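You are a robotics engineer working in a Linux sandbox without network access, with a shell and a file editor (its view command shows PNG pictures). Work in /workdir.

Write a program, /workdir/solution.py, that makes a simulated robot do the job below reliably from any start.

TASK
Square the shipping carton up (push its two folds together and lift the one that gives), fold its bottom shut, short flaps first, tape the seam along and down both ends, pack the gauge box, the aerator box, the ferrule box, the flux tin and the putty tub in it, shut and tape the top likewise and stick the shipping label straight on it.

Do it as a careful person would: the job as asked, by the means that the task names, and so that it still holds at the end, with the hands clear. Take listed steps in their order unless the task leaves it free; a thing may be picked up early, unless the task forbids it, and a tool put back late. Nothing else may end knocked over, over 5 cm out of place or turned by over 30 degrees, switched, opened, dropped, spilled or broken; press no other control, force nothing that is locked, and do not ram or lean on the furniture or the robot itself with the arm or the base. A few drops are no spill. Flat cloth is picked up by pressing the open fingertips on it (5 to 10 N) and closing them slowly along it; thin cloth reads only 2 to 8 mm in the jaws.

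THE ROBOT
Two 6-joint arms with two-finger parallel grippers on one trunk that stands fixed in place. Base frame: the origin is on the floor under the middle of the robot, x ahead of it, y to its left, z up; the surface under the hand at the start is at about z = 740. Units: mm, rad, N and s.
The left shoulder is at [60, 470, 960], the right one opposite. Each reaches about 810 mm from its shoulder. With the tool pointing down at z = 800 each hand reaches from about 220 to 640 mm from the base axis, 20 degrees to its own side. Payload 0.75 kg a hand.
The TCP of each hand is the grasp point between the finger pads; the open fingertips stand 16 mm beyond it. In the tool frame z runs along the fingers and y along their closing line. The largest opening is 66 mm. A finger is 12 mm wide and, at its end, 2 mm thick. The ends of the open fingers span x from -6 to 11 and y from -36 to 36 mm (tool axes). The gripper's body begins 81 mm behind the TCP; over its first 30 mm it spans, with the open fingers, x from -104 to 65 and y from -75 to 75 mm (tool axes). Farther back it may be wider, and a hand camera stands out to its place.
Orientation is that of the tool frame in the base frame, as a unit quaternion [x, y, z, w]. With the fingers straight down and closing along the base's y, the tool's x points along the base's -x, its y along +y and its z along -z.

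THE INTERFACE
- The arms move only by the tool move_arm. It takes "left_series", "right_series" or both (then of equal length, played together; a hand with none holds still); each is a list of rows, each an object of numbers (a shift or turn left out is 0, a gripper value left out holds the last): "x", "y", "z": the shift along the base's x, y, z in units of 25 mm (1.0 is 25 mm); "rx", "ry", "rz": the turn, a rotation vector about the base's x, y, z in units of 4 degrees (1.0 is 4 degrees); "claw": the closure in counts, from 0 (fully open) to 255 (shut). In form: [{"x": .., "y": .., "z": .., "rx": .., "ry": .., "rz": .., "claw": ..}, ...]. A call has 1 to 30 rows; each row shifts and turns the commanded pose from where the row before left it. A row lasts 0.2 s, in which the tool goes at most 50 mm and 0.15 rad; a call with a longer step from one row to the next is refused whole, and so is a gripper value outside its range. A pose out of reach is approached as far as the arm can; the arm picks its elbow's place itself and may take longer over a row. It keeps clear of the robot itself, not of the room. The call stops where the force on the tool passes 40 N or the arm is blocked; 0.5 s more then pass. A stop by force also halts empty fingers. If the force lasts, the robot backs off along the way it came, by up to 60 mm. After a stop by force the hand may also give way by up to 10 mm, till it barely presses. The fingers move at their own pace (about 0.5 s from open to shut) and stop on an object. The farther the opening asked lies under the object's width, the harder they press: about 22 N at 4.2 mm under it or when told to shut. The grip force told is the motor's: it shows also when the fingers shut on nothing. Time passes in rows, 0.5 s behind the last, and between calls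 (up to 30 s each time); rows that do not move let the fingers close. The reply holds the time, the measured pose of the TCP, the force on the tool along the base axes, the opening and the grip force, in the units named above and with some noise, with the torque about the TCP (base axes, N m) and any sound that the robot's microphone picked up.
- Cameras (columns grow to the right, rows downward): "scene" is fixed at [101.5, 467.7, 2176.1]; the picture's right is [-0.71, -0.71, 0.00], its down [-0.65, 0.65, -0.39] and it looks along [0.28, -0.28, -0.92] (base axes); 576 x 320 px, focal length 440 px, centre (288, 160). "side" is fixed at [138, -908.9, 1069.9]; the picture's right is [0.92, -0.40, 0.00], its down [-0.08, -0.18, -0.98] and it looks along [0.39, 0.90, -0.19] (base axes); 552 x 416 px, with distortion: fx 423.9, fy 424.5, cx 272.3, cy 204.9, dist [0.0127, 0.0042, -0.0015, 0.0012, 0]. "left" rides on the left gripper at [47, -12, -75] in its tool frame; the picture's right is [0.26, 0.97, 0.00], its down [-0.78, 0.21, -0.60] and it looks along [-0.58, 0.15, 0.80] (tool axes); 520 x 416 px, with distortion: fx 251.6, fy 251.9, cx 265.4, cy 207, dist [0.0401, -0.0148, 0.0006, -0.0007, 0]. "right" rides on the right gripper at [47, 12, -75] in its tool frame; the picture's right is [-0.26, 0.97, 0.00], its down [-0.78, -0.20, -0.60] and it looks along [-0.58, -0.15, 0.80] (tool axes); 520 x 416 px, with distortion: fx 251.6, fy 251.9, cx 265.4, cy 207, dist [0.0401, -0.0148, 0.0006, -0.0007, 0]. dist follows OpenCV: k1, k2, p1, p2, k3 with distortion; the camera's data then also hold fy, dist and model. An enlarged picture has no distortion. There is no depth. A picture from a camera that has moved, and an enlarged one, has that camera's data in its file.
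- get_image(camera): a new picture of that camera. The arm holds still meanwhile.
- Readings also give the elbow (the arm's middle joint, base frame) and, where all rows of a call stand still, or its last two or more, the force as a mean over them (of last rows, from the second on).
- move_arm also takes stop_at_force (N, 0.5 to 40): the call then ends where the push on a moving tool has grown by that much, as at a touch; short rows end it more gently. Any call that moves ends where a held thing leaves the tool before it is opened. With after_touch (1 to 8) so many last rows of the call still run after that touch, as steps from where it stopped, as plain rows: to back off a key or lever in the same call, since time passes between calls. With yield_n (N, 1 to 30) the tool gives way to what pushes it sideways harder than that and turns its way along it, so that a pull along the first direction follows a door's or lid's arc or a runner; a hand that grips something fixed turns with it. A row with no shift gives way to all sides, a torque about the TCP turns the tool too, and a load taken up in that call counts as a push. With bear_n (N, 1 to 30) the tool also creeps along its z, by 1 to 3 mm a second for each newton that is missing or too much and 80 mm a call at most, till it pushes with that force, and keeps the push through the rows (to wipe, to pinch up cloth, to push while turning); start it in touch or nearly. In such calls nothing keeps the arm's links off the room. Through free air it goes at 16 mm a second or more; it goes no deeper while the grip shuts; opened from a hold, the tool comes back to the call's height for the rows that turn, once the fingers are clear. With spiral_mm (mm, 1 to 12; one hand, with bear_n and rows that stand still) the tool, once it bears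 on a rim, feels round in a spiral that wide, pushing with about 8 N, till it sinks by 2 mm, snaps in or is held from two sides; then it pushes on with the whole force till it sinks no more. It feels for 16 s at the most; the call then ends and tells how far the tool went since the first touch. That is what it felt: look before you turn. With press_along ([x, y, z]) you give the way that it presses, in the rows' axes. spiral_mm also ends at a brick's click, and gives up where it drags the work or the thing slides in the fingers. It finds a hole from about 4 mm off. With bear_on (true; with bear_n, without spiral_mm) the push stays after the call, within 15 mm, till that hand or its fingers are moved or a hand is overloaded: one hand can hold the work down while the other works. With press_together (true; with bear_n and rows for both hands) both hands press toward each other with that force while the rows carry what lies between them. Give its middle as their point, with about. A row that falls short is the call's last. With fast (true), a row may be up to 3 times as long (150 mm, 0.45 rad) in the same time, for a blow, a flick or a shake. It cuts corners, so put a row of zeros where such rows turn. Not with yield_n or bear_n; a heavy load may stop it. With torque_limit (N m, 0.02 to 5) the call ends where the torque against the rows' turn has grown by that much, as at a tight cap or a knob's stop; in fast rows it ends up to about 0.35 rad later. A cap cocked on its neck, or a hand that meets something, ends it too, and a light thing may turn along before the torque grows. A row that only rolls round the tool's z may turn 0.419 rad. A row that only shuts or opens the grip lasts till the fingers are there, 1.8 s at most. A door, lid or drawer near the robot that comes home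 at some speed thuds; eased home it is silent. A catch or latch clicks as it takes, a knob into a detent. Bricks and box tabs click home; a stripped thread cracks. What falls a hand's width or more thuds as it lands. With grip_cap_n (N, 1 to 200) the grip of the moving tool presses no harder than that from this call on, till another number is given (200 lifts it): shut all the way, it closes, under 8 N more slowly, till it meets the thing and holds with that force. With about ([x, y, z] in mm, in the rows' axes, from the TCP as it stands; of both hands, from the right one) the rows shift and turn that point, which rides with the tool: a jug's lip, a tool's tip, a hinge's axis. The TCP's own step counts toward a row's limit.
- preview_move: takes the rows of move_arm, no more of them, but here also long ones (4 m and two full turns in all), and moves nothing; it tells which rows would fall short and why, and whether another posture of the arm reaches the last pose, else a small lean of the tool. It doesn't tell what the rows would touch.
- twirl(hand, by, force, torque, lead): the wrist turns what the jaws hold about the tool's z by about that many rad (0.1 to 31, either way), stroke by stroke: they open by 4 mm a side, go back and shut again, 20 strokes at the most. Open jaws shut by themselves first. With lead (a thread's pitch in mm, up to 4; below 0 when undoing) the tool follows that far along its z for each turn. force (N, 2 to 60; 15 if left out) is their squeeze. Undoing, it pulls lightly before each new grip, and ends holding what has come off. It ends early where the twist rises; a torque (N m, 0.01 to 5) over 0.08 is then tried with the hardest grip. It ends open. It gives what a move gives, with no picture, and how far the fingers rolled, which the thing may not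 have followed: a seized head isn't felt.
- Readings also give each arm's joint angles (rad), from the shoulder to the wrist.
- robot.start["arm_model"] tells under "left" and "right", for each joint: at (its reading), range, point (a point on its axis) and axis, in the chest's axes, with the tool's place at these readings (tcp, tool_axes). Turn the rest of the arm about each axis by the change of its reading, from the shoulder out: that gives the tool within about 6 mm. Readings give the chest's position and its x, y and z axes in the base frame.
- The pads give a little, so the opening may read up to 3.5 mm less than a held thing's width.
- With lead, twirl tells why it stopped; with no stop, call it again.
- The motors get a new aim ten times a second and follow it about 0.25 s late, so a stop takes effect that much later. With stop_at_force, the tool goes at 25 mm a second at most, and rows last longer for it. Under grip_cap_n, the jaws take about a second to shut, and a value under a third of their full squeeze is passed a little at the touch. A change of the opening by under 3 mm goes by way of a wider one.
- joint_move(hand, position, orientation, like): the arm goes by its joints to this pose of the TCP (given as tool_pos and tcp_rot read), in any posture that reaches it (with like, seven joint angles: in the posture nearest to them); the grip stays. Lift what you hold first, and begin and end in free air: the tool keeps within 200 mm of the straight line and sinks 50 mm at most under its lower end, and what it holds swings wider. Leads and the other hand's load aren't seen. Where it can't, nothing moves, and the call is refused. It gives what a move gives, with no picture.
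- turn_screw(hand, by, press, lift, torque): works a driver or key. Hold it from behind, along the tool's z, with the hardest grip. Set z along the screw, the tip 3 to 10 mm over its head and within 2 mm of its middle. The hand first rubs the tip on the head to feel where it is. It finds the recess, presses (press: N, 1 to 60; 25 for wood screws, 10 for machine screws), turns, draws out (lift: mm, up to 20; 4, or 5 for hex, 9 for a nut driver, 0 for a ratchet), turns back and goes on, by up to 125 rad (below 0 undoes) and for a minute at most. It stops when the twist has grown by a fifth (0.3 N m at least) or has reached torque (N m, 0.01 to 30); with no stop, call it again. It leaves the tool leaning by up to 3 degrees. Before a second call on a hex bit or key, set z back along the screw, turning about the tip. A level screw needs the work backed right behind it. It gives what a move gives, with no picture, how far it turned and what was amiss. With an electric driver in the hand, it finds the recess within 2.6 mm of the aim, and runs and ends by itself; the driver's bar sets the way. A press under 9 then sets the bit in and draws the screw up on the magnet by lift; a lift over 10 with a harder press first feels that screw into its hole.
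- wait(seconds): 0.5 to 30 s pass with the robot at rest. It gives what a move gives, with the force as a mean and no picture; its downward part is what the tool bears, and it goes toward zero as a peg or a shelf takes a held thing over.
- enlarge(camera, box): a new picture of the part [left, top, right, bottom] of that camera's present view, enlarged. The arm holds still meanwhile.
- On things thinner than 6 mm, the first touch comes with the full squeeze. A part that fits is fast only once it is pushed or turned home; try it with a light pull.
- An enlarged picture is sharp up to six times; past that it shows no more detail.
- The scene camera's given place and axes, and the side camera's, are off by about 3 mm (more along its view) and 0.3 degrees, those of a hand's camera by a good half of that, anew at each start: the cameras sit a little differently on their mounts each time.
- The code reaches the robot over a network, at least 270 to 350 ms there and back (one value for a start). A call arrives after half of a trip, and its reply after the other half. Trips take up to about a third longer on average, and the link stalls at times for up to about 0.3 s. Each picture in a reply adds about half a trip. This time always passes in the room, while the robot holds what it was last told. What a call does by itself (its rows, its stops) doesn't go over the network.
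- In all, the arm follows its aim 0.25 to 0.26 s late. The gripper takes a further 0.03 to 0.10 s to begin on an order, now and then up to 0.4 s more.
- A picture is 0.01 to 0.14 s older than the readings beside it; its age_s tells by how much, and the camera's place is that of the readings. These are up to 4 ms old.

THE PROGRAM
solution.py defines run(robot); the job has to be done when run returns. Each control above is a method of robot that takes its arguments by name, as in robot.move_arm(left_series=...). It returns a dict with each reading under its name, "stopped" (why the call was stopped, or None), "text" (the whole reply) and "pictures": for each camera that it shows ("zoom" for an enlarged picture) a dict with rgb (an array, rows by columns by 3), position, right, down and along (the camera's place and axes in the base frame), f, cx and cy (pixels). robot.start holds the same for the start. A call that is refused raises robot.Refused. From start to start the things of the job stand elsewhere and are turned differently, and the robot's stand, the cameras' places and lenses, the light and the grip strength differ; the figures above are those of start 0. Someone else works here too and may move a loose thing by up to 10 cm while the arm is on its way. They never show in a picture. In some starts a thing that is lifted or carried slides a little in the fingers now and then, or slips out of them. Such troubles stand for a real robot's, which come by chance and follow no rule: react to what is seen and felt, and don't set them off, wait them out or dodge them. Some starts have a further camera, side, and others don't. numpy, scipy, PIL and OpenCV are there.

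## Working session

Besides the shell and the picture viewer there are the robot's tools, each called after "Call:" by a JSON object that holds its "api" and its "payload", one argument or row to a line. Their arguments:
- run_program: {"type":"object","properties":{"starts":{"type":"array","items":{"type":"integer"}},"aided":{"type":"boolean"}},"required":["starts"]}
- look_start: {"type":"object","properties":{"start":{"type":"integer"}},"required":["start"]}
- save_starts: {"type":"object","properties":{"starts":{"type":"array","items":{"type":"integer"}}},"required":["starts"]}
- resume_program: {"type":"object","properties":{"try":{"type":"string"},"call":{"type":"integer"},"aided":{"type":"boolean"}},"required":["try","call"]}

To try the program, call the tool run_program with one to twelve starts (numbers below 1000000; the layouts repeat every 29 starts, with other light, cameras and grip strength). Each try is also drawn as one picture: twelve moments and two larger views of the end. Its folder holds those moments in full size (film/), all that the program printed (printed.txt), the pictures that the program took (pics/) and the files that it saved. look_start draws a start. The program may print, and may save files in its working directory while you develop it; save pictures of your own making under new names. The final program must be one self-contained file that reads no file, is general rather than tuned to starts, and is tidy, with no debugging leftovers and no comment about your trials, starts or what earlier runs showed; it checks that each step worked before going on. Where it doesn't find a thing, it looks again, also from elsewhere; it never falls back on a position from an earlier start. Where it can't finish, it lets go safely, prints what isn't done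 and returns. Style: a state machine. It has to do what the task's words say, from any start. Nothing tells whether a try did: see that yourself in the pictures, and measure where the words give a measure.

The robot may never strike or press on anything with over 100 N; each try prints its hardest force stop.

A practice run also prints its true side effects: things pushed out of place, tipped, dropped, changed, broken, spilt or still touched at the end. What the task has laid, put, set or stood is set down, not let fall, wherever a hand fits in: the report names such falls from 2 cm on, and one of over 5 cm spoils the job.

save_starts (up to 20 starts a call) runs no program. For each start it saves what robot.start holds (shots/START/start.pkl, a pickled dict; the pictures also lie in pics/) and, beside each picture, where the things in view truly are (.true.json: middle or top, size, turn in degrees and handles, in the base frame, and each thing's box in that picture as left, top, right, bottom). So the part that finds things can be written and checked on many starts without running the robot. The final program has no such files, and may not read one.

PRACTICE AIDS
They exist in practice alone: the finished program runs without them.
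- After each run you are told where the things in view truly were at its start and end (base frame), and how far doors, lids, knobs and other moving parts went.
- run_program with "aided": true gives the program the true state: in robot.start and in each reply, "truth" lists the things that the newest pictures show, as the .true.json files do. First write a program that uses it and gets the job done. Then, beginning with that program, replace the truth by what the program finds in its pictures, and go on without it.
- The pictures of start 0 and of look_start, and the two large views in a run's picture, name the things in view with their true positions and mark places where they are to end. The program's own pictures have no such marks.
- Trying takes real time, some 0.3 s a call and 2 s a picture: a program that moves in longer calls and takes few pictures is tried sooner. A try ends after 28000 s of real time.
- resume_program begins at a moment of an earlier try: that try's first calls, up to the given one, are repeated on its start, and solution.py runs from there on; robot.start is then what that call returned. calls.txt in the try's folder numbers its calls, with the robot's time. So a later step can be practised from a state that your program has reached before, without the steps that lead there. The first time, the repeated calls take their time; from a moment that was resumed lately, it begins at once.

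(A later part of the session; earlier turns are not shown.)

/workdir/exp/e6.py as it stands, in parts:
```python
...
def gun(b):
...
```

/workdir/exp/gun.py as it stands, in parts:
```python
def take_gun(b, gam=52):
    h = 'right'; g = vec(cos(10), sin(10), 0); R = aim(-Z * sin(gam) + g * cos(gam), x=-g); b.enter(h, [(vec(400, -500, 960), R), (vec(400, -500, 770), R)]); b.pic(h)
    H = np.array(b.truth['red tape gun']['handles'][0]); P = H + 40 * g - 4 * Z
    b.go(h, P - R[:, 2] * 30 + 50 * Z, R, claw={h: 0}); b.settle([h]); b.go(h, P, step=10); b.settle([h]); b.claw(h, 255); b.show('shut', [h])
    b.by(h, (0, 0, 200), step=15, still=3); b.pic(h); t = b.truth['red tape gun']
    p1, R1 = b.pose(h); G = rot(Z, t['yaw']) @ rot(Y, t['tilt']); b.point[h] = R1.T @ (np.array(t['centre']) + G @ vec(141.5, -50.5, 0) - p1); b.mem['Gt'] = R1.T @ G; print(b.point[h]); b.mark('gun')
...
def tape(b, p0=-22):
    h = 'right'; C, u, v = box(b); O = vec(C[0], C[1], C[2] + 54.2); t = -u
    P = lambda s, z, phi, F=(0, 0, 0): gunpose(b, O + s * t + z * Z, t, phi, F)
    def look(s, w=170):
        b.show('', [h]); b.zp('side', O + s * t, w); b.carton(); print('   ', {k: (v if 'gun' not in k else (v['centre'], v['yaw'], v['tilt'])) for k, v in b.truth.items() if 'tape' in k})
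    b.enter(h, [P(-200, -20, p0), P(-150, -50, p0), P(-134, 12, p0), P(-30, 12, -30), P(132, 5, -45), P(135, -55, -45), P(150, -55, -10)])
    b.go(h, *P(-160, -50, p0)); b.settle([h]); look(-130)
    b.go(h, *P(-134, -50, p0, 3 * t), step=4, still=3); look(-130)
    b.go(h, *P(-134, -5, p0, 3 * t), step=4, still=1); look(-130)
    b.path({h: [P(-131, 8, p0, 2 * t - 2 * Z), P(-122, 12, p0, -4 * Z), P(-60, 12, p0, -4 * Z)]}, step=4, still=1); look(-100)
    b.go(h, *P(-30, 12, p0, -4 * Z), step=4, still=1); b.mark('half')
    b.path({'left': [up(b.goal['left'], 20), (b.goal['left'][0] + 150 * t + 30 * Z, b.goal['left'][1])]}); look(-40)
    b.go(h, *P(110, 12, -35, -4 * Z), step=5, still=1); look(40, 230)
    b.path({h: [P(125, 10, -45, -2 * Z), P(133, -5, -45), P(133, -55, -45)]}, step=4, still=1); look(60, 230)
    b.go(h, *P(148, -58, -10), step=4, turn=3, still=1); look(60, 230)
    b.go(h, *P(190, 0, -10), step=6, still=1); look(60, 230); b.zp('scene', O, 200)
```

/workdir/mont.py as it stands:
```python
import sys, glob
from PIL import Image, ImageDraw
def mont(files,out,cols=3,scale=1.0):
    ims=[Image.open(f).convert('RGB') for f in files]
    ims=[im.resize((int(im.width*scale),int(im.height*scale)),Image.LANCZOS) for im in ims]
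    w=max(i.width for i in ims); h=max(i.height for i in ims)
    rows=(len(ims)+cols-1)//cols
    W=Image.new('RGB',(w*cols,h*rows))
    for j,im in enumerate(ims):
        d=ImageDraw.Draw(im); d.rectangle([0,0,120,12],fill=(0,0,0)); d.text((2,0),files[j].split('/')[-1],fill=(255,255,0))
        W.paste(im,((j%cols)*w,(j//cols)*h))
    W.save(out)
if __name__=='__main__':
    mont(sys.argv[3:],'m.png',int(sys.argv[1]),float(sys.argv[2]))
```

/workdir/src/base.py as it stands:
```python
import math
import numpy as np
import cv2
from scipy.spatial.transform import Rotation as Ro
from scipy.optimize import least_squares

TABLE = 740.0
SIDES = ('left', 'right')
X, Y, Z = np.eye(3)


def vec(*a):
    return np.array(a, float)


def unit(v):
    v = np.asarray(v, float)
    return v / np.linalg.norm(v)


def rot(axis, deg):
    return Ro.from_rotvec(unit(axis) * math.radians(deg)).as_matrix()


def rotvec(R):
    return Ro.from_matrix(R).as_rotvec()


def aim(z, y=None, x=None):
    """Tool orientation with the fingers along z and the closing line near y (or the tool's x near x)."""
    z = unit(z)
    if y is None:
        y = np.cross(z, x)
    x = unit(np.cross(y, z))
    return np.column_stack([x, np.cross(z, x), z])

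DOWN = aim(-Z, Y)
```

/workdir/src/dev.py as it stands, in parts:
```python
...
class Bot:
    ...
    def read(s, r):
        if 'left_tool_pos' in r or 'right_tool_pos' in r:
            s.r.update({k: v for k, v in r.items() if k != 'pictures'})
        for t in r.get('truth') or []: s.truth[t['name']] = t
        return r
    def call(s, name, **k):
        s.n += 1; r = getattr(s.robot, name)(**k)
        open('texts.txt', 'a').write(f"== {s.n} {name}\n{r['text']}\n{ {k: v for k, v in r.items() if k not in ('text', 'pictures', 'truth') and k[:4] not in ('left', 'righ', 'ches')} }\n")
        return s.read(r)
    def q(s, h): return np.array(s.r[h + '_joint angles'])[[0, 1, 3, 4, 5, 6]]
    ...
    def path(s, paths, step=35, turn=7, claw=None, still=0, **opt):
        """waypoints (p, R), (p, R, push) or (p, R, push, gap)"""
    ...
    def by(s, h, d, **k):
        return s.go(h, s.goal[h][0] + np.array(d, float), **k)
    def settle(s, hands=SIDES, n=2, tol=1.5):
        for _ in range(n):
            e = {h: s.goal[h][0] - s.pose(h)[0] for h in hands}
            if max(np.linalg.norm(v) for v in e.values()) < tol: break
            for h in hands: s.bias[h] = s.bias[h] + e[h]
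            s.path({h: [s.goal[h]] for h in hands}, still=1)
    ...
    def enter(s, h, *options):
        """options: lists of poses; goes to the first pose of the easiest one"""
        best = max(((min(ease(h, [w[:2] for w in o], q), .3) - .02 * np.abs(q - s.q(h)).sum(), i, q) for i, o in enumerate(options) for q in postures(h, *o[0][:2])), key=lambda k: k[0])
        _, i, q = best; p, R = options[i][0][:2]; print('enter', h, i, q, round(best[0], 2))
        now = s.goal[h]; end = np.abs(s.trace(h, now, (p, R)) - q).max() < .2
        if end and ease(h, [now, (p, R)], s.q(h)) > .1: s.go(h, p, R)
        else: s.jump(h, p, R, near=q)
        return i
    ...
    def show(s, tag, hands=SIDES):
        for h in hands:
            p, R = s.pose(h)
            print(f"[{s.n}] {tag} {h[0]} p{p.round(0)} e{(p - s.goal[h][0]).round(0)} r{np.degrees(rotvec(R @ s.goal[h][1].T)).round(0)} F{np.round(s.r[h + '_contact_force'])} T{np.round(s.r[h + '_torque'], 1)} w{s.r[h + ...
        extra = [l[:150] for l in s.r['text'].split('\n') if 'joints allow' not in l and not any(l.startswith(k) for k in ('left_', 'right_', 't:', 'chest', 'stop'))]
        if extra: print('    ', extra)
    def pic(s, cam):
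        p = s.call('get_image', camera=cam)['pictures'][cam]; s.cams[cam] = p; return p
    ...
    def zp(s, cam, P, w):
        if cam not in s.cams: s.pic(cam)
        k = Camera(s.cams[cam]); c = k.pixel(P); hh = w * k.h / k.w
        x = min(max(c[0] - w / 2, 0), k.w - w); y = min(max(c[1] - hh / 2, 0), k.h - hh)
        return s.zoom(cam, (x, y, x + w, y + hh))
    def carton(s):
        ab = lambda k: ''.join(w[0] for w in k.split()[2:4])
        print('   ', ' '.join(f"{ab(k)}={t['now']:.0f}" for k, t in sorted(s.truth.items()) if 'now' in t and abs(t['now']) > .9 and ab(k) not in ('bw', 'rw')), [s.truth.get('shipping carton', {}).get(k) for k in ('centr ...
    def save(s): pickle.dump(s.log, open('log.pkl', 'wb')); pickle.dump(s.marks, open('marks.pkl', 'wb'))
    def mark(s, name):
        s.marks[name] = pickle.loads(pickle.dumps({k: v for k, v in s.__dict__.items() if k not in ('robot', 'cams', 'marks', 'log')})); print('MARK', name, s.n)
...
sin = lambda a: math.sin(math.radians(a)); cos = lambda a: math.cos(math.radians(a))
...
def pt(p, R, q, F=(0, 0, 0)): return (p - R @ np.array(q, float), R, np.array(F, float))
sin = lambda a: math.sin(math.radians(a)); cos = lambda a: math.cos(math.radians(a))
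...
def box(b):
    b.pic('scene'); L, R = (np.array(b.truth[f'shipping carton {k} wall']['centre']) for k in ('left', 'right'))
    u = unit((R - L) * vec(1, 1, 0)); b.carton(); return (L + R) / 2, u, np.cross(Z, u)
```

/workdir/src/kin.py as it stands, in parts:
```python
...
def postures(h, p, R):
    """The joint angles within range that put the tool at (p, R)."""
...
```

View /workdir/m.png

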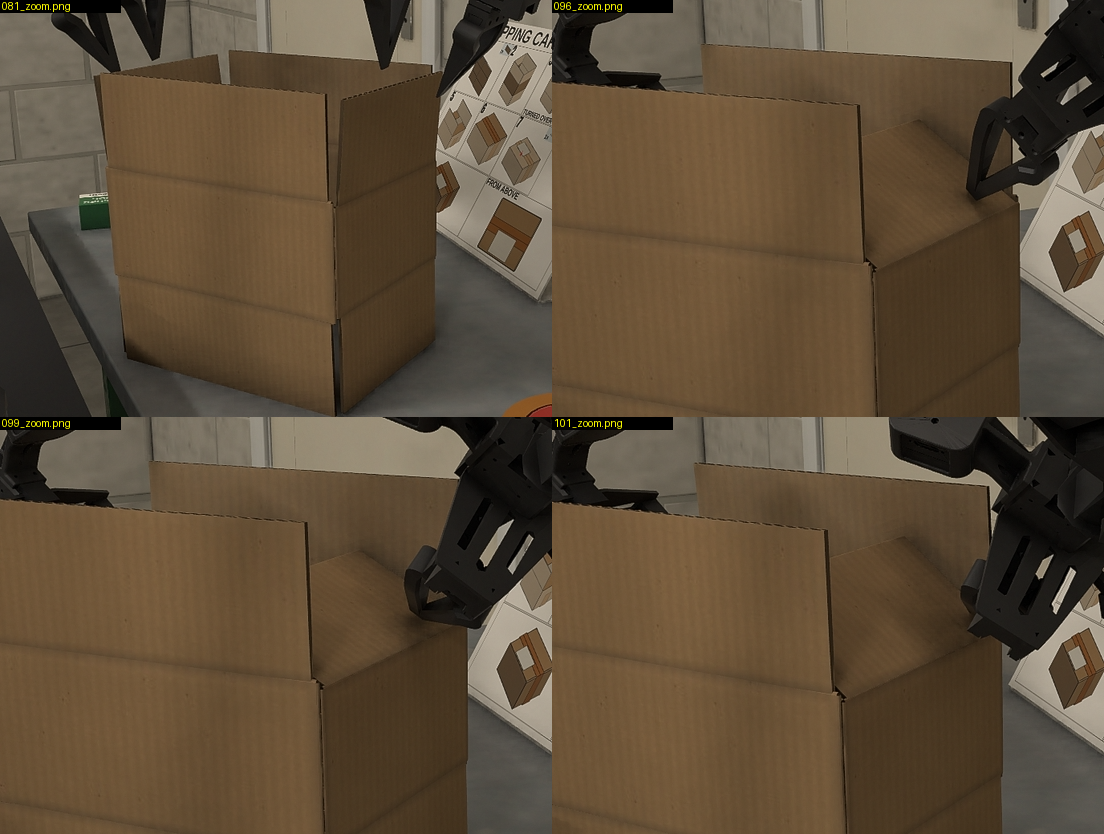

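View /workdir/runs/019_start15/film.png

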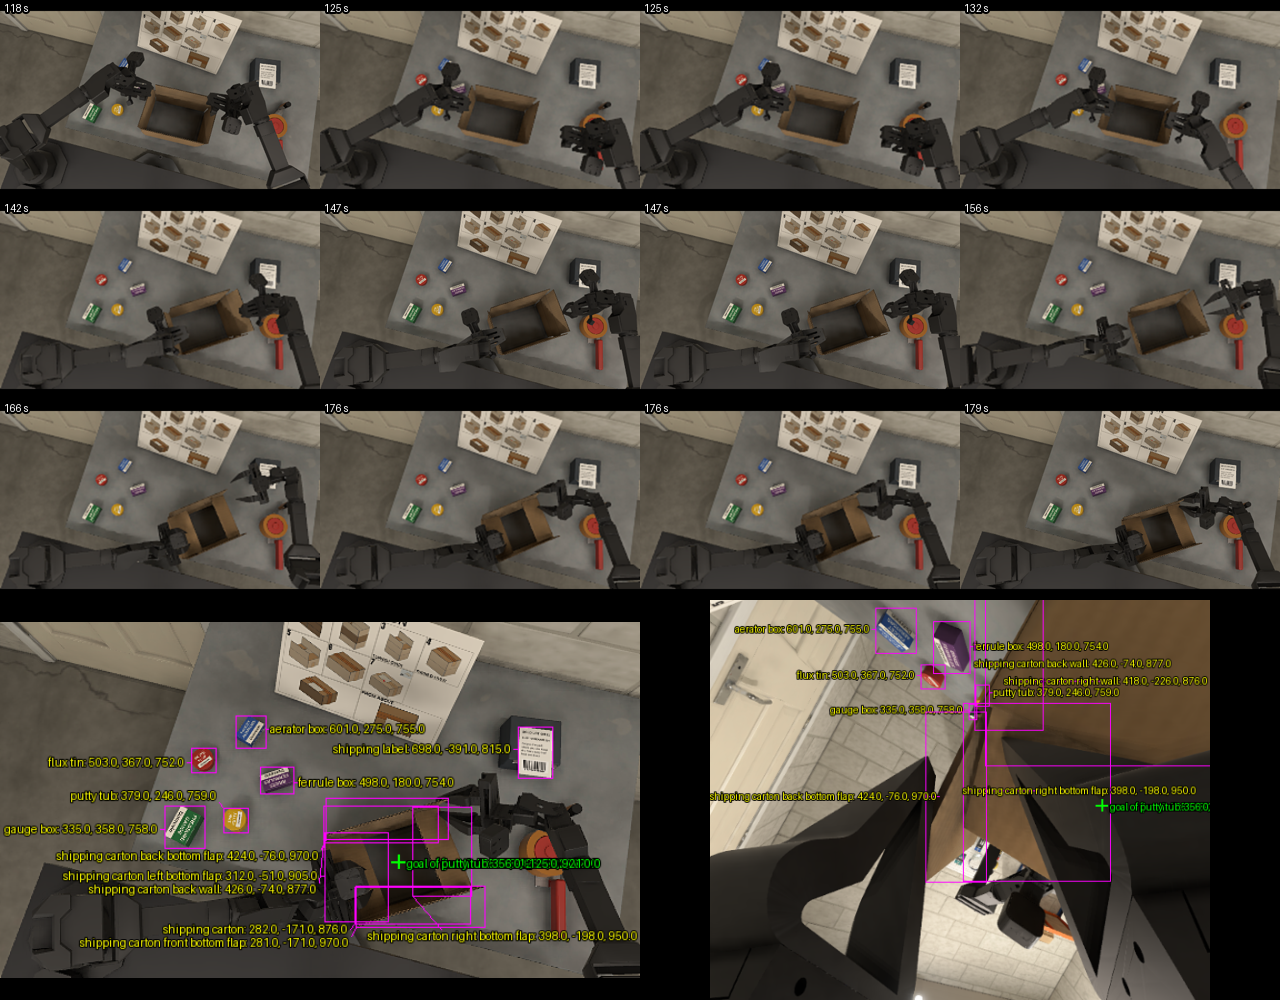

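```bash
cd /workdir; cat dry.py; cat mk.sh; cat last.sh; ls runs/018_start15/film runs/016_start15/pics | head -50
```

```text
"""Kinematic dry run of solution.py with the start's truth."""
import sys, pickle, json, numpy as np, os
from scipy.spatial.transform import Rotation as Ro
S = int(sys.argv[1]); ns = {}; exec(open('/workdir/solution.py').read(), ns)
st = pickle.load(open(f'/workdir/shots/{S}/start.pkl', 'rb')); st['truth'] = sum((json.load(open(f))['things'] for f in __import__('glob').glob(f'/workdir/shots/{S}/pics/*.true.json')), [])
st['truth'].append(dict(name='red tape gun', centre=[444, -441, 769], yaw=10, tilt=0, handles=[[355, -474, 769]]))
st['truth'] += [dict(name=f'shipping carton {h} bottom flap', now=90) for h in ('left', 'right', 'front', 'back')]
os.makedirs('/tmp/dry', exist_ok=True); os.chdir('/tmp/dry')
class Rob:
    start = st; Refused = Exception
    def __init__(s): s.r = {k: v for k, v in st.items()}; s.r['stopped'] = None; s.r['text'] = ''; s.t = 0
    def put(s, h, p, R, q=None):
        q = np.array(s.r[h + '_joint angles'])[[0, 1, 3, 4, 5, 6]] if q is None else q; f = ns['postures'](h, p, R)
        if f: q = min(f, key=lambda k: np.abs(k - q).sum())
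        s.r[h + '_tool_pos'] = p; s.r[h + '_tcp_rot'] = Ro.from_matrix(R).as_quat(); s.r[h + '_joint angles'] = np.insert(q, 2, 0)
    def move_arm(s, **k):
        for h in ('left', 'right'):
            for w in k.get(h + '_series', []):
                s.put(h, np.array(s.r[h + '_tool_pos']) + 25 * np.array([w.get(a, 0) for a in 'xyz']), Ro.from_rotvec(np.radians([4 * w.get('r' + a, 0) for a in 'xyz'])).as_matrix() @ Ro.from_quat(s.r[h + '_tcp_rot']).as_matrix())
        return dict(s.r)
    def joint_move(s, hand, position, orientation, like): s.put(hand, np.array(position), Ro.from_quat(orientation).as_matrix(), np.array(like)[[0, 1, 3, 4, 5, 6]]); return dict(s.r)
    def get_image(s, camera):
        for t in st['truth']:
            if t['name'].endswith('left wall'): t['now'] = float(sys.argv[2]) if len(sys.argv) > 2 else 25
        if s.r['right_tool_pos'][2] > 900 and s.r['right_tool_pos'][1] < -400 and s.r['right_tool_pos'][0] != 400:
            for t in st['truth']:
                if 'gun' in t['name']: t['centre'][2] = 969
        return dict(s.r, pictures={camera: st['pictures'].get(camera, st['pictures']['scene'])})
    def enlarge(s, camera, box): return dict(s.r, pictures={'zoom': None})
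    def wait(s, seconds): return dict(s.r)
_box = ns['box']; ns['box'] = lambda b: (np.array(eval(os.environ.get('BOX', '380,-30,876')), float), ns['rot'](ns['Z'], float(os.environ.get('YAW', -90))) @ ns['X'], ns['rot'](ns['Z'], float(os.environ.get('YAW', -90))) @ ns['Y'])
ns['Bot'].show = lambda *a: None; ns['Bot'].carton = lambda *a: None
ns['DRY'] = True; ns['run'](Rob())
#!/bin/bash
cd /workdir; cat src/base.py src/kin.py src/cam.py src/dev.py "$@" > solution.py; python3 -m py_compile solution.py
#!/bin/bash
# usage: last.sh cols scale [pattern]
cd /workdir; rm -f m.png; d=$(ls -d runs/* | tail -1); echo $d; date
[ -z "$NOP" ] && cut -c1-230 $d/printed.txt
f=$(ls $d/pics/*.png | grep -v '/000_' | grep -E "${3:-.}" | tail -${4:-30}); echo $f | sed "s#$d/pics/##g"; python3 mont.py $1 $2 $f
runs/016_start15/pics:
000_left.json
000_left.png
000_right.json
000_right.png
000_scene.json
000_scene.png
000_side.json
000_side.png
014_scene.json
014_scene.png
017_zoom.json
017_zoom.png
023_scene.json
023_scene.png
030_zoom.json
030_zoom.png
035_zoom.json
035_zoom.png
044_zoom.json
044_zoom.png
047_zoom.json
047_zoom.png
049_zoom.json
049_zoom.png
052_scene.json
052_scene.png
058_zoom.json
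058_zoom.png
059_scene.json
059_scene.png
073_zoom.json
073_zoom.png
074_scene.json
074_scene.png
082_scene.json
082_scene.png
084_scene.json
084_scene.png
088_scene.json
088_scene.png
090_scene.json
090_scene.png
093_scene.json
093_scene.png
094_scene.json
094_scene.png

runs/018_start15/film:
00_118s.png
```

```bash
cd /workdir; cat > exp/e12.py <<'EOF'
def ang(b, name): return b.truth[f'shipping carton {name} flap']['now']
def lean(d, e): return aim(d * cos(e) - Z * sin(e), x=-(d * sin(e) + Z * cos(e)))
def close(b, end='bottom'):
    C, u, v = box(b); O = vec(C[0], C[1], C[2] + 50.5); look = lambda: (b.zp('side', O, 200), b.carton()); see = lambda: (b.pic('scene'), b.carton())
    P = lambda i, j, z: O + i * u + j * v + z * Z
    def L(d, j, z, g, F=0, e=35): return pt(P(d - 116.5, j, z), lean(u, e), (9, 0, 16), -F * Z) + (g,)
    def Rs(d, z, g=66): return pt(P(116.5 - d + g / 2, 33, z), lean(v, 65), (2, 0, 16)) + (g,)
    def Rl(j, z, F=0, i=35, e=45): return pt(P(i, j - 83, z), lean(v, e), (6, 0, 16), -F * Z) + (30,)
    arc = [(-18, 60), (-4, 60), (22, 54), (39, 36), (42, 13), (35, -6)]
    squeeze = [Rs(35, -33), Rs(19, -33, 21)]
    near = [Rl(-22, 60), Rl(-4, 60), Rl(22, 57), Rl(42, 43), Rl(52, 22), Rl(50, 3.5, 8)]
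    far = [L(35, 83 - 33 - j, z, 66, F) for j, z, F in ((-25, 58, 0), (20, 58, 0), (42, 44, 0), (52, 22, 0), (50, 3.5, 10))]
    b.enter('left', [L(-70, 38, 130, 20), L(-18, 38, 60, 20), L(35, 38, -10, 20)] + far); b.enter('right', [Rs(-40, 150), Rs(-30, 60)] + squeeze + [Rs(35, 130), Rl(-30, 130)] + near)
    b.path({'left': [L(-40, 38, 60, 20), L(-18, 38, 60, 20)], 'right': [Rs(-40, 60), Rs(-28, 60)]}); b.settle()
    b.path({'left': [L(d, 38, z, 20) for d, z in arc], 'right': [Rs(d - 3 - 8 * max(0, z - 36) / 24, z) for d, z in arc]}, step=12, still=1); b.show('short'); look()
    b.path({'left': [L(35, 38, -12, 20, 10)]}, step=6)
    b.path({'right': squeeze[:1]}, step=8, still=1); b.show('deep'); see()
    b.path({'right': squeeze[1:]}, step=2, still=2); b.show('squeeze', ['right']); look(); b.call('wait', seconds=15); b.carton()
    b.path({'right': [Rs(35, -33), Rs(35, 20), Rs(35, 125)]}, step=15); see()
    if ang(b, 'right ' + end) < 84 and not DRY: return False
    b.mark('shorts')
    b.path({'right': [Rl(-30, 125), near[0]]}); b.settle(['right'])
    b.path({'right': near[1:]}, step=8, still=1); b.show('near'); look()
    if ang(b, 'front ' + end) < 80 and not DRY: return False
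    b.path({'left': [L(30, 38, 5, 20), L(-30, 38, 40, 20), L(-30, 75, 58, 66), far[0]]}, step=20)
    b.path({'left': far[1:]}, step=8, still=1); b.show('far'); look()
    if ang(b, 'back ' + end) < 80 and not DRY: return False
    b.path({'right': [Rl(40, 40), Rl(-60, 120)]}); see(); b.mark('hold'); return True
def run(robot):
    global RESUME
    RESUME = ('018_start15', 'placed') if not DRY else None; b = Bot(robot)
    try:
        if close(b): take_gun(b, 52); tape(b, -25)
    finally: b.save()
DRY = False
EOF
./mk.sh exp/gun.py exp/e12.py; BOX=390,-140,876 YAW=-58 python3 dry.py 15
```

```text
enter left 0 [ 1.03 -0.05  1.88 -0.04  0.36  0.04] -0.09
enter right 0 [ 0.35  0.17  1.32  0.09  1.23 -0.22] 0.08
MARK shorts 15
MARK hold 25
enter right 0 [-0.23 -0.32  2.4   0.53  0.5  -0.8 ] 0.02
JUMP right [ 374.72 -471.67  838.99] [-0.17 -0.13  2.61  1.41  0.22 -1.67] [-0.13 -0.03  2.66  2.22  0.24 -2.47]
JUMP right [ 384.44 -470.39  760.11] [-0.11  0.36  2.61  2.84  0.51 -3.09] [-0.12  0.37  2.63 -0.31 -0.49  0.03]
[-142.15  -34.16  122.48]
MARK gun 36
enter right 0 [ 0.58 -0.2   1.97  2.54 -0.52  0.2 ] 0.12
    {'red tape gun': ([444, -441, 969], 10, 0)}
    {'red tape gun': ([444, -441, 969], 10, 0)}
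    {'red tape gun': ([444, -441, 969], 10, 0)}
    {'red tape gun': ([444, -441, 969], 10, 0)}
MARK half 48
    {'red tape gun': ([444, -441, 969], 10, 0)}
    {'red tape gun': ([444, -441, 969], 10, 0)}
    {'red tape gun': ([444, -441, 969], 10, 0)}
    {'red tape gun': ([444, -441, 969], 10, 0)}
    {'red tape gun': ([444, -441, 969], 10, 0)}
```

```bash
cd /workdir; cat > t9.py <<'EOF'
exec(open('src/base.py').read() + open('src/kin.py').read())
np.set_printoptions(suppress=True, linewidth=200, precision=2)
sin = lambda a: math.sin(math.radians(a)); cos = lambda a: math.cos(math.radians(a))
g = vec(cos(10), sin(10), 0)
for gx, gy in ((444, -441), (444, -491), (494, -441), (494, -491)):
  for gam in (35, 42, 52):
    R = aim(-Z * sin(gam) + g * cos(gam), x=-g); P = vec(gx - 89, gy - 33, 765) + 40 * g
    print(gx, gy, gam, [ [q[[3,4,5]] for q in postures('right', P + d, R) if abs(q[3]) < 1.57] for d in (0 * Z, 60 * Z, 120 * Z, 200 * Z)])
def lean(d, e): return aim(d * cos(e) - Z * sin(e), x=-(d * sin(e) + Z * cos(e)))
for c, yaw in (((390, -140), -58), ((400, -100), -55), ((400,-60), -55)):
  u = vec(cos(yaw), sin(yaw), 0); v = np.cross(Z, u)
  for z0 in (926, 844):
    for e in (30, 35, 45):
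      print(c, z0, e, [[q[[3,4]] for q in postures('left', vec(*c, z0 + z) + i * u + j * v - 16 * lean(u, e)[:, 2], lean(u, e)) if abs(q[3]) < 1.57] for i, j, z in ((-140, 38, 60), (-80, 38, -10), (-80, 75, 58), (-80, 0, 0))])
EOF
python3 t9.py | sed 's/array//g'
```

```text
444 -441 35 [[([-0.3 , -1.09, -0.05])], [([-0.36, -0.82,  0.06])], [([-0.56, -0.51,  0.31])], [([-1.55, -0.26,  1.36])]]
444 -441 42 [[([-0.29, -0.84, -0.  ])], [([-0.41, -0.57,  0.15])], [([-0.81, -0.3 ,  0.59])], [([ 0.86,  0.29, -1.04])]]
444 -441 52 [[([-0.34, -0.5 ,  0.09])], [([-0.67, -0.26,  0.44])], [([ 1.08,  0.18, -1.29])], [([ 0.36,  0.47, -0.53])]]
444 -491 35 [[([-0.56, -1.03, -0.05])], [([-0.67, -0.81,  0.14])], [([-0.95, -0.59,  0.5 ])], [([ 1.48,  0.47, -1.83])]]
444 -491 42 [[([-0.56, -0.81,  0.02])], [([-0.76, -0.59,  0.28])], [([-1.23, -0.42,  0.81])], [([ 1.06,  0.46, -1.4 ])]]
444 -491 52 [[([-0.64, -0.5 ,  0.19])], [([-1.11, -0.33,  0.7 ])], [([ 1.16,  0.32, -1.54])], [([ 0.58,  0.55, -0.9 ])]]
494 -441 35 [[([-0.3 , -0.92,  0.01])], [([-0.37, -0.71,  0.12])], [([-0.55, -0.46,  0.33])], [([-1.41, -0.24,  1.24])]]
494 -441 42 [[([-0.31, -0.7 ,  0.06])], [([-0.44, -0.48,  0.21])], [([-0.84, -0.27,  0.64])], [([ 0.9 ,  0.26, -1.07])]]
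494 -441 52 [[([-0.41, -0.38,  0.19])], [([-0.85, -0.2 ,  0.65])], [([ 0.95,  0.18, -1.13])], [([ 0.35,  0.45, -0.51])]]
494 -491 35 [[([-0.53, -0.9 ,  0.04])], [([-0.64, -0.71,  0.21])], [([-0.9 , -0.53,  0.52])], [([ 1.56,  0.4 , -1.87])]]
494 -491 42 [[([-0.56, -0.69,  0.13])], [([-0.76, -0.51,  0.37])], [([-1.21, -0.37,  0.86])], [([ 1.07,  0.4 , -1.36])]]
494 -491 52 [[([-0.72, -0.4 ,  0.34])], [([-1.25, -0.27,  0.89])], [([ 1.07,  0.3 , -1.39])], [([ 0.54,  0.52, -0.83])]]
(390, -140) 926 30 [[([ 0.9 , -0.02])], [([ 0.09, -0.12])], [([0.72, 0.1 ])], [([ 0.8 , -0.12])]]
(390, -140) 926 35 [[([-0.08,  0.14])], [([-0.31,  0.03])], [([0.26, 0.23])], [([-0.9,  0.1])]]
(390, -140) 926 45 [[([-0.02,  0.43])], [([-0.03,  0.33])], [([0.1 , 0.53])], [([-0.18,  0.37])]]
(390, -140) 844 30 [[([ 0.05, -0.26])], [([ 0.03, -0.32])], [([-0.4 , -0.16])], [([ 0.3, -0.3])]]
(390, -140) 844 35 [[([ 0.1 , -0.11])], [([ 0.06, -0.17])], [([-1.54, -0.06])], [([ 0.52, -0.16])]]
(390, -140) 844 45 [[([-0.05,  0.19])], [([-0.07,  0.13])], [([0.16, 0.3 ])], [([-0.4 ,  0.17])]]
(400, -100) 926 30 [[([ 0.57, -0.05])], [([ 0.13, -0.18])], [([1.17, 0.06])], [([ 0.65, -0.17])]]
(400, -100) 926 35 [[([-0.23,  0.11])], [([ 0.69, -0.03])], [([0.3 , 0.18])], [([-1.46,  0.1 ])]]
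(400, -100) 926 45 [[([-0.05,  0.4 ])], [([-0.06,  0.27])], [([0.1 , 0.47])], [([-0.26,  0.32])]]
(400, -100) 844 30 [[([ 0.09, -0.31])], [([ 0.06, -0.39])], [([-0.27, -0.22])], [([ 0.29, -0.37])]]
(400, -100) 844 35 [[([ 0.15, -0.16])], [([ 0.09, -0.24])], [([-0.71, -0.08])], [([ 0.44, -0.23])]]
(400, -100) 844 45 [[([-0.14,  0.14])], [([-0.29,  0.06])], [([0.18, 0.24])], [([-0.72,  0.12])]]
(400, -60) 926 30 [[([-0.49, -0.08])], [([-0.13, -0.23])], [([-1.47, -0.12])], [([ 0.3 , -0.21])]]
(400, -60) 926 35 [[([0.38, 0.09])], [([-0.33, -0.09])], [([0.67, 0.17])], [([ 0.86, -0.07])]]
(400, -60) 926 45 [[([0.07, 0.37])], [([0.1 , 0.22])], [([0.21, 0.44])], [([-0.18,  0.25])]]
(400, -60) 844 30 [[([-0.1 , -0.36])], [([-0.07, -0.47])], [([-0.42, -0.29])], [([ 0.14, -0.44])]]
(400, -60) 844 35 [[([-0.16, -0.21])], [([-0.09, -0.32])], [([-0.76, -0.16])], [([ 0.2 , -0.29])]]
(400, -60) 844 45 [[([0.27, 0.1 ])], [([-1.02, -0.03])], [([0.45, 0.2 ])], [([-1.25,  0.05])]]
```

```bash
cd /workdir; grep -E "^== |left_joint|left_tool_pos|right_joint|right_tool_pos|left_contact|right_contact|^t:" runs/019_start15/texts.txt | cut -c1-90 | awk '/^==/{printf "\n%s ", $2} !/^==/{sub(/^[a-z_ ]*: /,""); printf "%s ", $0}' | head -20; grep -v -E "^(left_|right_|chest|t:|==|\{)" runs/019_start15/texts.txt | cut -c1-200 | sort | uniq -c | sort -rn | head
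```

```text
62 
63 150.7 [288.1, 16.0, 1088.7] [2.2, -7.8, 1.0] [1.159, -0.017, 0.0, 1.768, -0.298, 0.485, 0.257] [467.3, -276.5, 1032.9] [0.5, 0.5, -3.5] [0.262, 0.288, 0.0, 1.333, 0.421, 1.517, -0.332] 
64 154.4 [287.9, 16.4, 1088.4] [2.5, -7.3, 2.1] [1.159, -0.019, 0.0, 1.77, -0.295, 0.483, 0.255] [493.1, -302.4, 1101.1] [-13.5, -0.2, -3.8] [0.051, 0.665, 0.0, 0.745, 1.012, 2.112, -1.74] 
65 156.2 [303.6, -5.9, 997.2] [-2.5, 6.0, 0.6] [1.138, 0.155, 0.0, 1.864, -0.51, 0.227, 0.468] [478.1, -277.8, 1011.6] [12.9, 2.0, -0.4] [0.098, 0.602, 0.0, 1.159, 0.904, 1.862, -2.012] 
66 157.5 [305.1, -6.7, 1000.1] [-0.5, 6.4, 0.4] [1.138, 0.157, 0.0, 1.854, -0.513, 0.236, 0.475] [477.4, -278.1, 1010.7] [13.0, 1.3, -0.1] [0.098, 0.6, 0.0, 1.164, 0.904, 1.861, -2.014] 
67 158.8 [303.0, -8.6, 1001.7] [-0.2, 7.5, -0.4] [1.147, 0.157, 0.0, 1.847, -0.532, 0.248, 0.499] [477.2, -278.6, 1013.6] [-5.3, 0.8, -2.1] [0.098, 0.602, 0.0, 1.154, 0.904, 1.871, -2.014] 
68 163.3 [353.3, -87.2, 950.9] [6.0, -11.1, 1.1] [1.115, 0.583, 0.0, 1.225, -0.143, 0.674, 0.098] [427.0, -200.2, 972.1] [-8.1, -2.3, -0.7] [0.339, 0.443, 0.0, 1.424, 0.728, 1.518, -1.955] 
69 165.4 [307.0, -81.8, 963.3] [4.1, -9.1, -1.5] [1.206, 0.417, 0.0, 1.592, -0.67, 0.276, 0.66] [543.7, -227.4, 988.1] [-12.9, -2.1, -2.0] [0.178, 0.792, 0.0, 0.834, 0.883, 1.716, -2.03] 
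70 166.7 [308.0, -83.7, 968.1] [0.5, 0.1, -4.7] [1.206, 0.415, 0.0, 1.574, -0.635, 0.293, 0.635] [540.4, -224.1, 982.4] [17.2, 2.1, 0.5] [0.187, 0.789, 0.0, 0.86, 0.883, 1.703, -2.035] 
71 167.9 [308.0, -84.5, 969.9] [2.9, -8.5, -2.4] [1.206, 0.415, 0.0, 1.573, -0.646, 0.288, 0.641] [539.6, -224.2, 987.8] [-2.1, -0.4, -4.0] [0.187, 0.791, 0.0, 0.84, 0.883, 1.723, -2.023] 
72 172.4 [303.2, -71.5, 913.8] [-0.2, -0.7, 4.8] [1.206, 0.468, 0.0, 1.67, -0.942, 0.213, 0.969] [507.0, -169.4, 961.6] [2.8, -0.8, 6.7] [0.298, 0.702, 0.0, 1.091, 0.899, 1.515, -2.077] 
73 
74 
75 175.8 [303.2, -71.5, 913.8] [-0.6, 1.2, 5.0] [1.206, 0.468, 0.0, 1.67, -0.942, 0.215, 0.969] [497.1, -175.5, 970.3] [10.8, 2.5, 2.3] [0.267, 0.499, 0.0, 1.489, 1.117, 1.222, -2.601] 
76 
77 178.7 [300.7, -72.4, 913.9] [-0.9, 0.6, 6.6] [1.211, 0.468, 0.0, 1.67, -0.942, 0.215, 0.969] [486.5, -189.2, 961.0] [11.4, 2.3, 0.2] [0.239, 0.443, 0.0, 1.655, 1.229, 1.152, -2.84] 
78       4 right joints allow a turn about the tool's z of: [5.061, -1.047]
      3 right joints allow a turn about the tool's z of: [5.061, -0.873]
      3 left joints allow a turn about the tool's z of: [3.665, -2.443]
      3 left joints allow a turn about the tool's z of: [3.491, -2.618]
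      3 2.76 times; it has an f, cx and cy of its own
      2 taken
      1 right joints allow a turn about the tool's z of: [5.76, -0.175]
      1 right joints allow a turn about the tool's z of: [5.585, -0.349]
      1 right joints allow a turn about the tool's z of: [4.887, -1.047]
      1 right joints allow a turn about the tool's z of: [4.712, -1.222]
```

```bash
cd /workdir; python3 - <<'EOF'
s = open('exp/e12.py').read()
s = s.replace("def L(d, j, z, g, F=0, e=35)", "def L(d, j, z, g, F=0, e=45)")
s = s.replace("arc = [(-18, 60), (-4, 60), (22, 54), (39, 36), (42, 13), (35, -6)]", "arc = [(-18, 60), (-4, 60), (22, 54), (35, 33), (32, 10), (25, -6)]")
s = s.replace("far = [L(35,", "far = [L(25,").replace("L(35, 38, -10, 20)", "L(25, 38, -10, 20)").replace("L(35, 38, -12, 20, 10)", "L(22, 38, -12, 20, 10)").replace("L(30, 38, 5, 20)", "L(20, 38, 8, 20)")
s = s.replace("take_gun(b, 52)", "take_gun(b, 42)")
open('exp/e12.py', 'w').write(s)
s = open('exp/gun.py').read()
s = s.replace("b.enter(h, [(vec(400, -500, 960), R), (vec(400, -500, 770), R)]); b.pic(h)", "b.pic('scene'); H = np.array(b.truth['red tape gun']['handles'][0]); b.enter(h, [(H + 130 * Z, R), (H + 40 * g, R)]); b.pic(h)")
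s = s.replace("b.by(h, (0, 0, 200), step=15, still=3)", "b.by(h, (0, 0, 130), step=15, still=3)")
s = s.replace("b.enter(h, [P(-200, -20, p0),", "b.enter(h, [P(-220, 20, p0),")
open('exp/gun.py', 'w').write(s)
s = open('dry.py').read()
s = s.replace("s.r['right_tool_pos'][2] > 900 and s.r['right_tool_pos'][1] < -400 and s.r['right_tool_pos'][0] != 400", "s.r['right_tool_pos'][2] > 880 and s.r['right_tool_pos'][1] < -400 and s.r['right_tool_pos'][0] > 375").replace("t['centre'][2] = 969", "t['centre'][2] = 899")
open('dry.py', 'w').write(s)
EOF
./mk.sh exp/gun.py exp/e12.py; BOX=390,-140,876 YAW=-58 python3 dry.py 15 | uniq
```

```text
enter left 0 [ 1.03  0.01  1.71 -0.02  0.64  0.02] 0.2
enter right 0 [ 0.35  0.17  1.32  0.09  1.23 -0.22] 0.08
MARK shorts 15
MARK hold 25
enter right 0 [-0.2  -0.33  2.78 -1.2  -0.29  0.93] 0.11
[-127.78  -33.24  144.39]
MARK gun 37
enter right 0 [ 0.56 -0.12  1.65  2.72 -0.88 -0.03] -1.14
    {'red tape gun': ([444, -441, 899], 10, 0)}
MARK half 49
    {'red tape gun': ([444, -441, 899], 10, 0)}
UNREACH right [ 264.38   61.13 1098.05] [ 1.47  0.84  0.41  2.15 -1.75  0.28]
    {'red tape gun': ([444, -441, 899], 10, 0)}
```

```bash
cd /workdir; sed -i 's/take_gun(b, 42)/take_gun(b, 52)/' exp/e12.py; sed -i 's/b.enter(h, \[(H + 130 \* Z, R), (H + 40 \* g, R)\])/b.enter(h, [(H + 75 * Z - 10 * g, R), (H + 40 * g, R)])/' exp/gun.py; ./mk.sh exp/gun.py exp/e12.py; BOX=390,-140,876 YAW=-58 python3 dry.py 15 | uniq
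```

```text
enter left 0 [ 1.03  0.01  1.71 -0.02  0.64  0.02] 0.2
enter right 0 [ 0.35  0.17  1.32  0.09  1.23 -0.22] 0.08
MARK shorts 15
MARK hold 25
enter right 0 [-0.16 -0.12  2.77 -0.99 -0.25  0.7 ] 0.07
[-149.4   -34.19  119.83]
MARK gun 37
enter right 0 [ 0.52 -0.2   1.82  2.72 -0.62 -0.03] 0.12
    {'red tape gun': ([444, -441, 899], 10, 0)}
MARK half 49
    {'red tape gun': ([444, -441, 899], 10, 0)}
```

Call:
{"api": "resume_program", "payload": {
  "try": "018_start15",
  "call": 61,
  "aided": true
}}

```text
start 15: the program ran to its end; ended at 198 s after 22 calls; force stops 0; side effects: sold carton is still touched; sold carton left bottom is still touched; sold carton back bottom is still touched; picture: runs/020_start15/film.png
truly, at the start (base frame, mm): shipping carton middle [488.0, -7.0, 742.0], turned -87.0 degrees; gauge box middle [335.0, 358.0, 758.0], turned 168.0 degrees; shipping carton inside top [443.0, -10.0, 828.0], turned -87.0 degrees; aerator box middle [601.0, 275.0, 755.0], turned -17.0 degrees; ferrule box middle [498.0, 234.0, 754.0], turned 122.0 degrees; flux tin middle [503.0, 367.0, 752.0], turned -37.0 degrees; putty tub middle [379.0, 246.0, 759.0], turned 8.0 degrees; shipping label middle [698.0, -391.0, 815.0], turned -83.0 degrees; shipping carton front bottom flap middle [394.0, -12.0, 742.0], turned to 0.0 degrees (shut 90.0, open 0.0); shipping carton left bottom flap middle [396.0, 23.0, 749.0], turned to 0.0 degrees (shut 90.0, open 0.0); shipping carton back bottom flap middle [402.0, -182.0, 752.0], turned to 0.0 degrees (shut 90.0, open 0.0); shipping carton left wall middle [486.0, 28.0, 749.0], turned to 2.0 degrees (shut 90.0, open 0.0); shipping carton right bottom flap middle [408.0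, -217.0, 745.0], turned to -0.0 degrees (shut 90.0, open 0.0); shipping carton back wall middle [496.0, -177.0, 752.0], turned to 178.0 degrees (shut 90.0, open 0.0); shipping carton right wall middle [498.0, -212.0, 745.0], turned to 2.0 degrees (shut 90.0, open 0.0); shipping carton left top flap middle [576.0, 32.0, 749.0], turned to 0.0 degrees (shut 90.0, open 0.0)
truly, at the end (base frame, mm): shipping carton middle [363.0, -166.0, 876.0], turned -43.0 degrees; gauge box middle [335.0, 358.0, 758.0], turned 168.0 degrees; shipping carton inside top [423.0, -103.0, 921.0], turned -43.0 degrees; aerator box middle [601.0, 275.0, 755.0], turned -17.0 degrees; ferrule box middle [498.0, 180.0, 754.0], turned 124.0 degrees; flux tin middle [503.0, 367.0, 752.0], turned -37.0 degrees; putty tub middle [379.0, 246.0, 759.0], turned 8.0 degrees; shipping label middle [698.0, -391.0, 815.0], turned -83.0 degrees; shipping carton left bottom flap middle [364.0, -50.0, 905.0], turned to 114.8 degrees (shut 90.0, open 0.0); shipping carton front bottom flap middle [364.0, -166.0, 970.0], turned to 1.7 degrees (shut 90.0, open 0.0); shipping carton left wall middle [336.0, -22.0, 876.0], turned to 87.7 degrees (shut 90.0, open 0.0); shipping carton right bottom flap middle [484.0, -158.0, 923.0], turned to 90.9 degrees (shut 90.0, open 0.0); shipping carton back bottom flap middle [485.0, -46.0, 970.0], turned to 2.7 degrees (shut 90.0, open 0.0); shipping carton back wall middle [487.0, -44.0, 876.0], turned to 92.3 degrees (shut 90.0, open 0.0); shipping carton left top flap middle [336.0, -22.0, 786.0], turned to -0.3 degrees (shut 90.0, open 0.0); shipping carton right wall middle [514.0, -188.0, 876.0], turned to 87.7 degrees (shut 90.0, open 0.0)
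truly, parts that move: shipping carton front bottom flap turns from 90 (shut) to 0 (open) degrees: 0 at the start, -1.4 to 1.7 on the way, 1.7 at the end; shipping carton left bottom flap turns from 90 (shut) to 0 (open) degrees: 0 at the start, -5.8 to 123.7 on the way, 114.8 at the end; shipping carton back bottom flap turns from 90 (shut) to 0 (open) degrees: 0 at the start, -1.4 to 2.7 on the way, 2.7 at the end; shipping carton left wall turns from 90 (shut) to 0 (open) degrees: 2 at the start, 2 to 89.5 on the way, 87.7 at the end; shipping carton right bottom flap turns from 90 (shut) to 0 (open) degrees: -0 at the start, -4.9 to 151.6 on the way, 90.9 at the end; shipping carton back wall turns from 90 (shut) to 0 (open) degrees: 178 at the start, 90.5 to 178 on the way, 92.3 at the end; shipping carton right wall turns from 90 (shut) to 0 (open) degrees: 2 at the start, 2 to 89.5 on the way, 87.7 at the end; shipping carton left top flap turns from 90 (shut) to 0 (open) degrees: 0 at the start, -0.3 to 0 on the way, -0.3 at the end
    lb=-6 lw=90 rb=-5 [[317.0, -185.0, 876.0], -58.0, 90]
enter left 0 [ 1.03  0.01  1.71 -0.03  0.64  0.05] 0.16
enter right 0 [ 0.35  0.17  1.3   0.1   1.24 -0.23] 0.12
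[68] short l p[369. -44. 959.] e[-2. -7. 21.] r[-1. -1. -0.] F[ 3. -4. 13.] T[ 0.  0. -0.] w20.7
[68] short r p[ 482. -228.  940.] e[-1.  3.  4.] r[ 1.  1. -0.] F[2. 2. 7.] T[ 0.1  0.1 -0.1] w65.8
    bb=-1 fb=-1 lb=55 lw=88 rb=93 [[321.0, -196.0, 876.0], -56.0, 90]
[72] deep l p[364. -37. 937.] e[-5. -3.  4.] r[1. 1. 0.] F[ 3. -6. 12.] T[-0.3 -0.2 -0. ] w20.5
[72] deep r p[ 475. -222.  912.] e[-0. -2.  3.] r[-0.  1. -0.] F[ 2. -0.  5.] T[0.1 0.1 0. ] w65.8
    bb=-1 fb=-1 lb=115 lw=88 rb=122 [[319.0, -195.0, 876.0], -56.0, 90]
STOP stopped in row 6 (right hand): the held thing left the tool; the commanded pose is now the measured one
[74] squeeze r p[ 470. -216.  909.] e[0. 0. 0.] r[0. 0. 0.] F[1. 4. 1.] T[-0.2  0.1 -0. ] w22.0
    bb=-1 fb=-1 lb=123 lw=89 rb=149 [[311.0, -184.0, 876.0], -56.0, 90]
    bb=-1 fb=-1 lb=115 lw=89 rb=152 [[309.0, -181.0, 876.0], -56.0, 90]
    bb=-1 fb=-1 lb=114 lw=88 rb=91 [[311.0, -180.0, 876.0], -54.0, 90]
MARK shorts 78
[82] near l p[369. -31. 929.] e[ 0.  3. -3.] r[2. 2. 1.] F[ 2. -1.  2.] T[-0.1  0.   0.1] w20.4
[82] near r p[ 373. -200.  935.] e[ -3. -10. -10.] r[-2.  1. -1.] F[-0.  1.  6.] T[-0.   0.  -0.1] w29.4
    bb=3 fb=2 lb=115 lw=88 rb=91 [[363.0, -166.0, 876.0], -43.0, 90]
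```

```bash
cd /workdir; NOP=1 ./last.sh 2 1 zoom
```

```text
runs/020_start15
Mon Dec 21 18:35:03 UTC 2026
082_zoom.png 092_zoom.png 098_zoom.png 107_zoom.png
```

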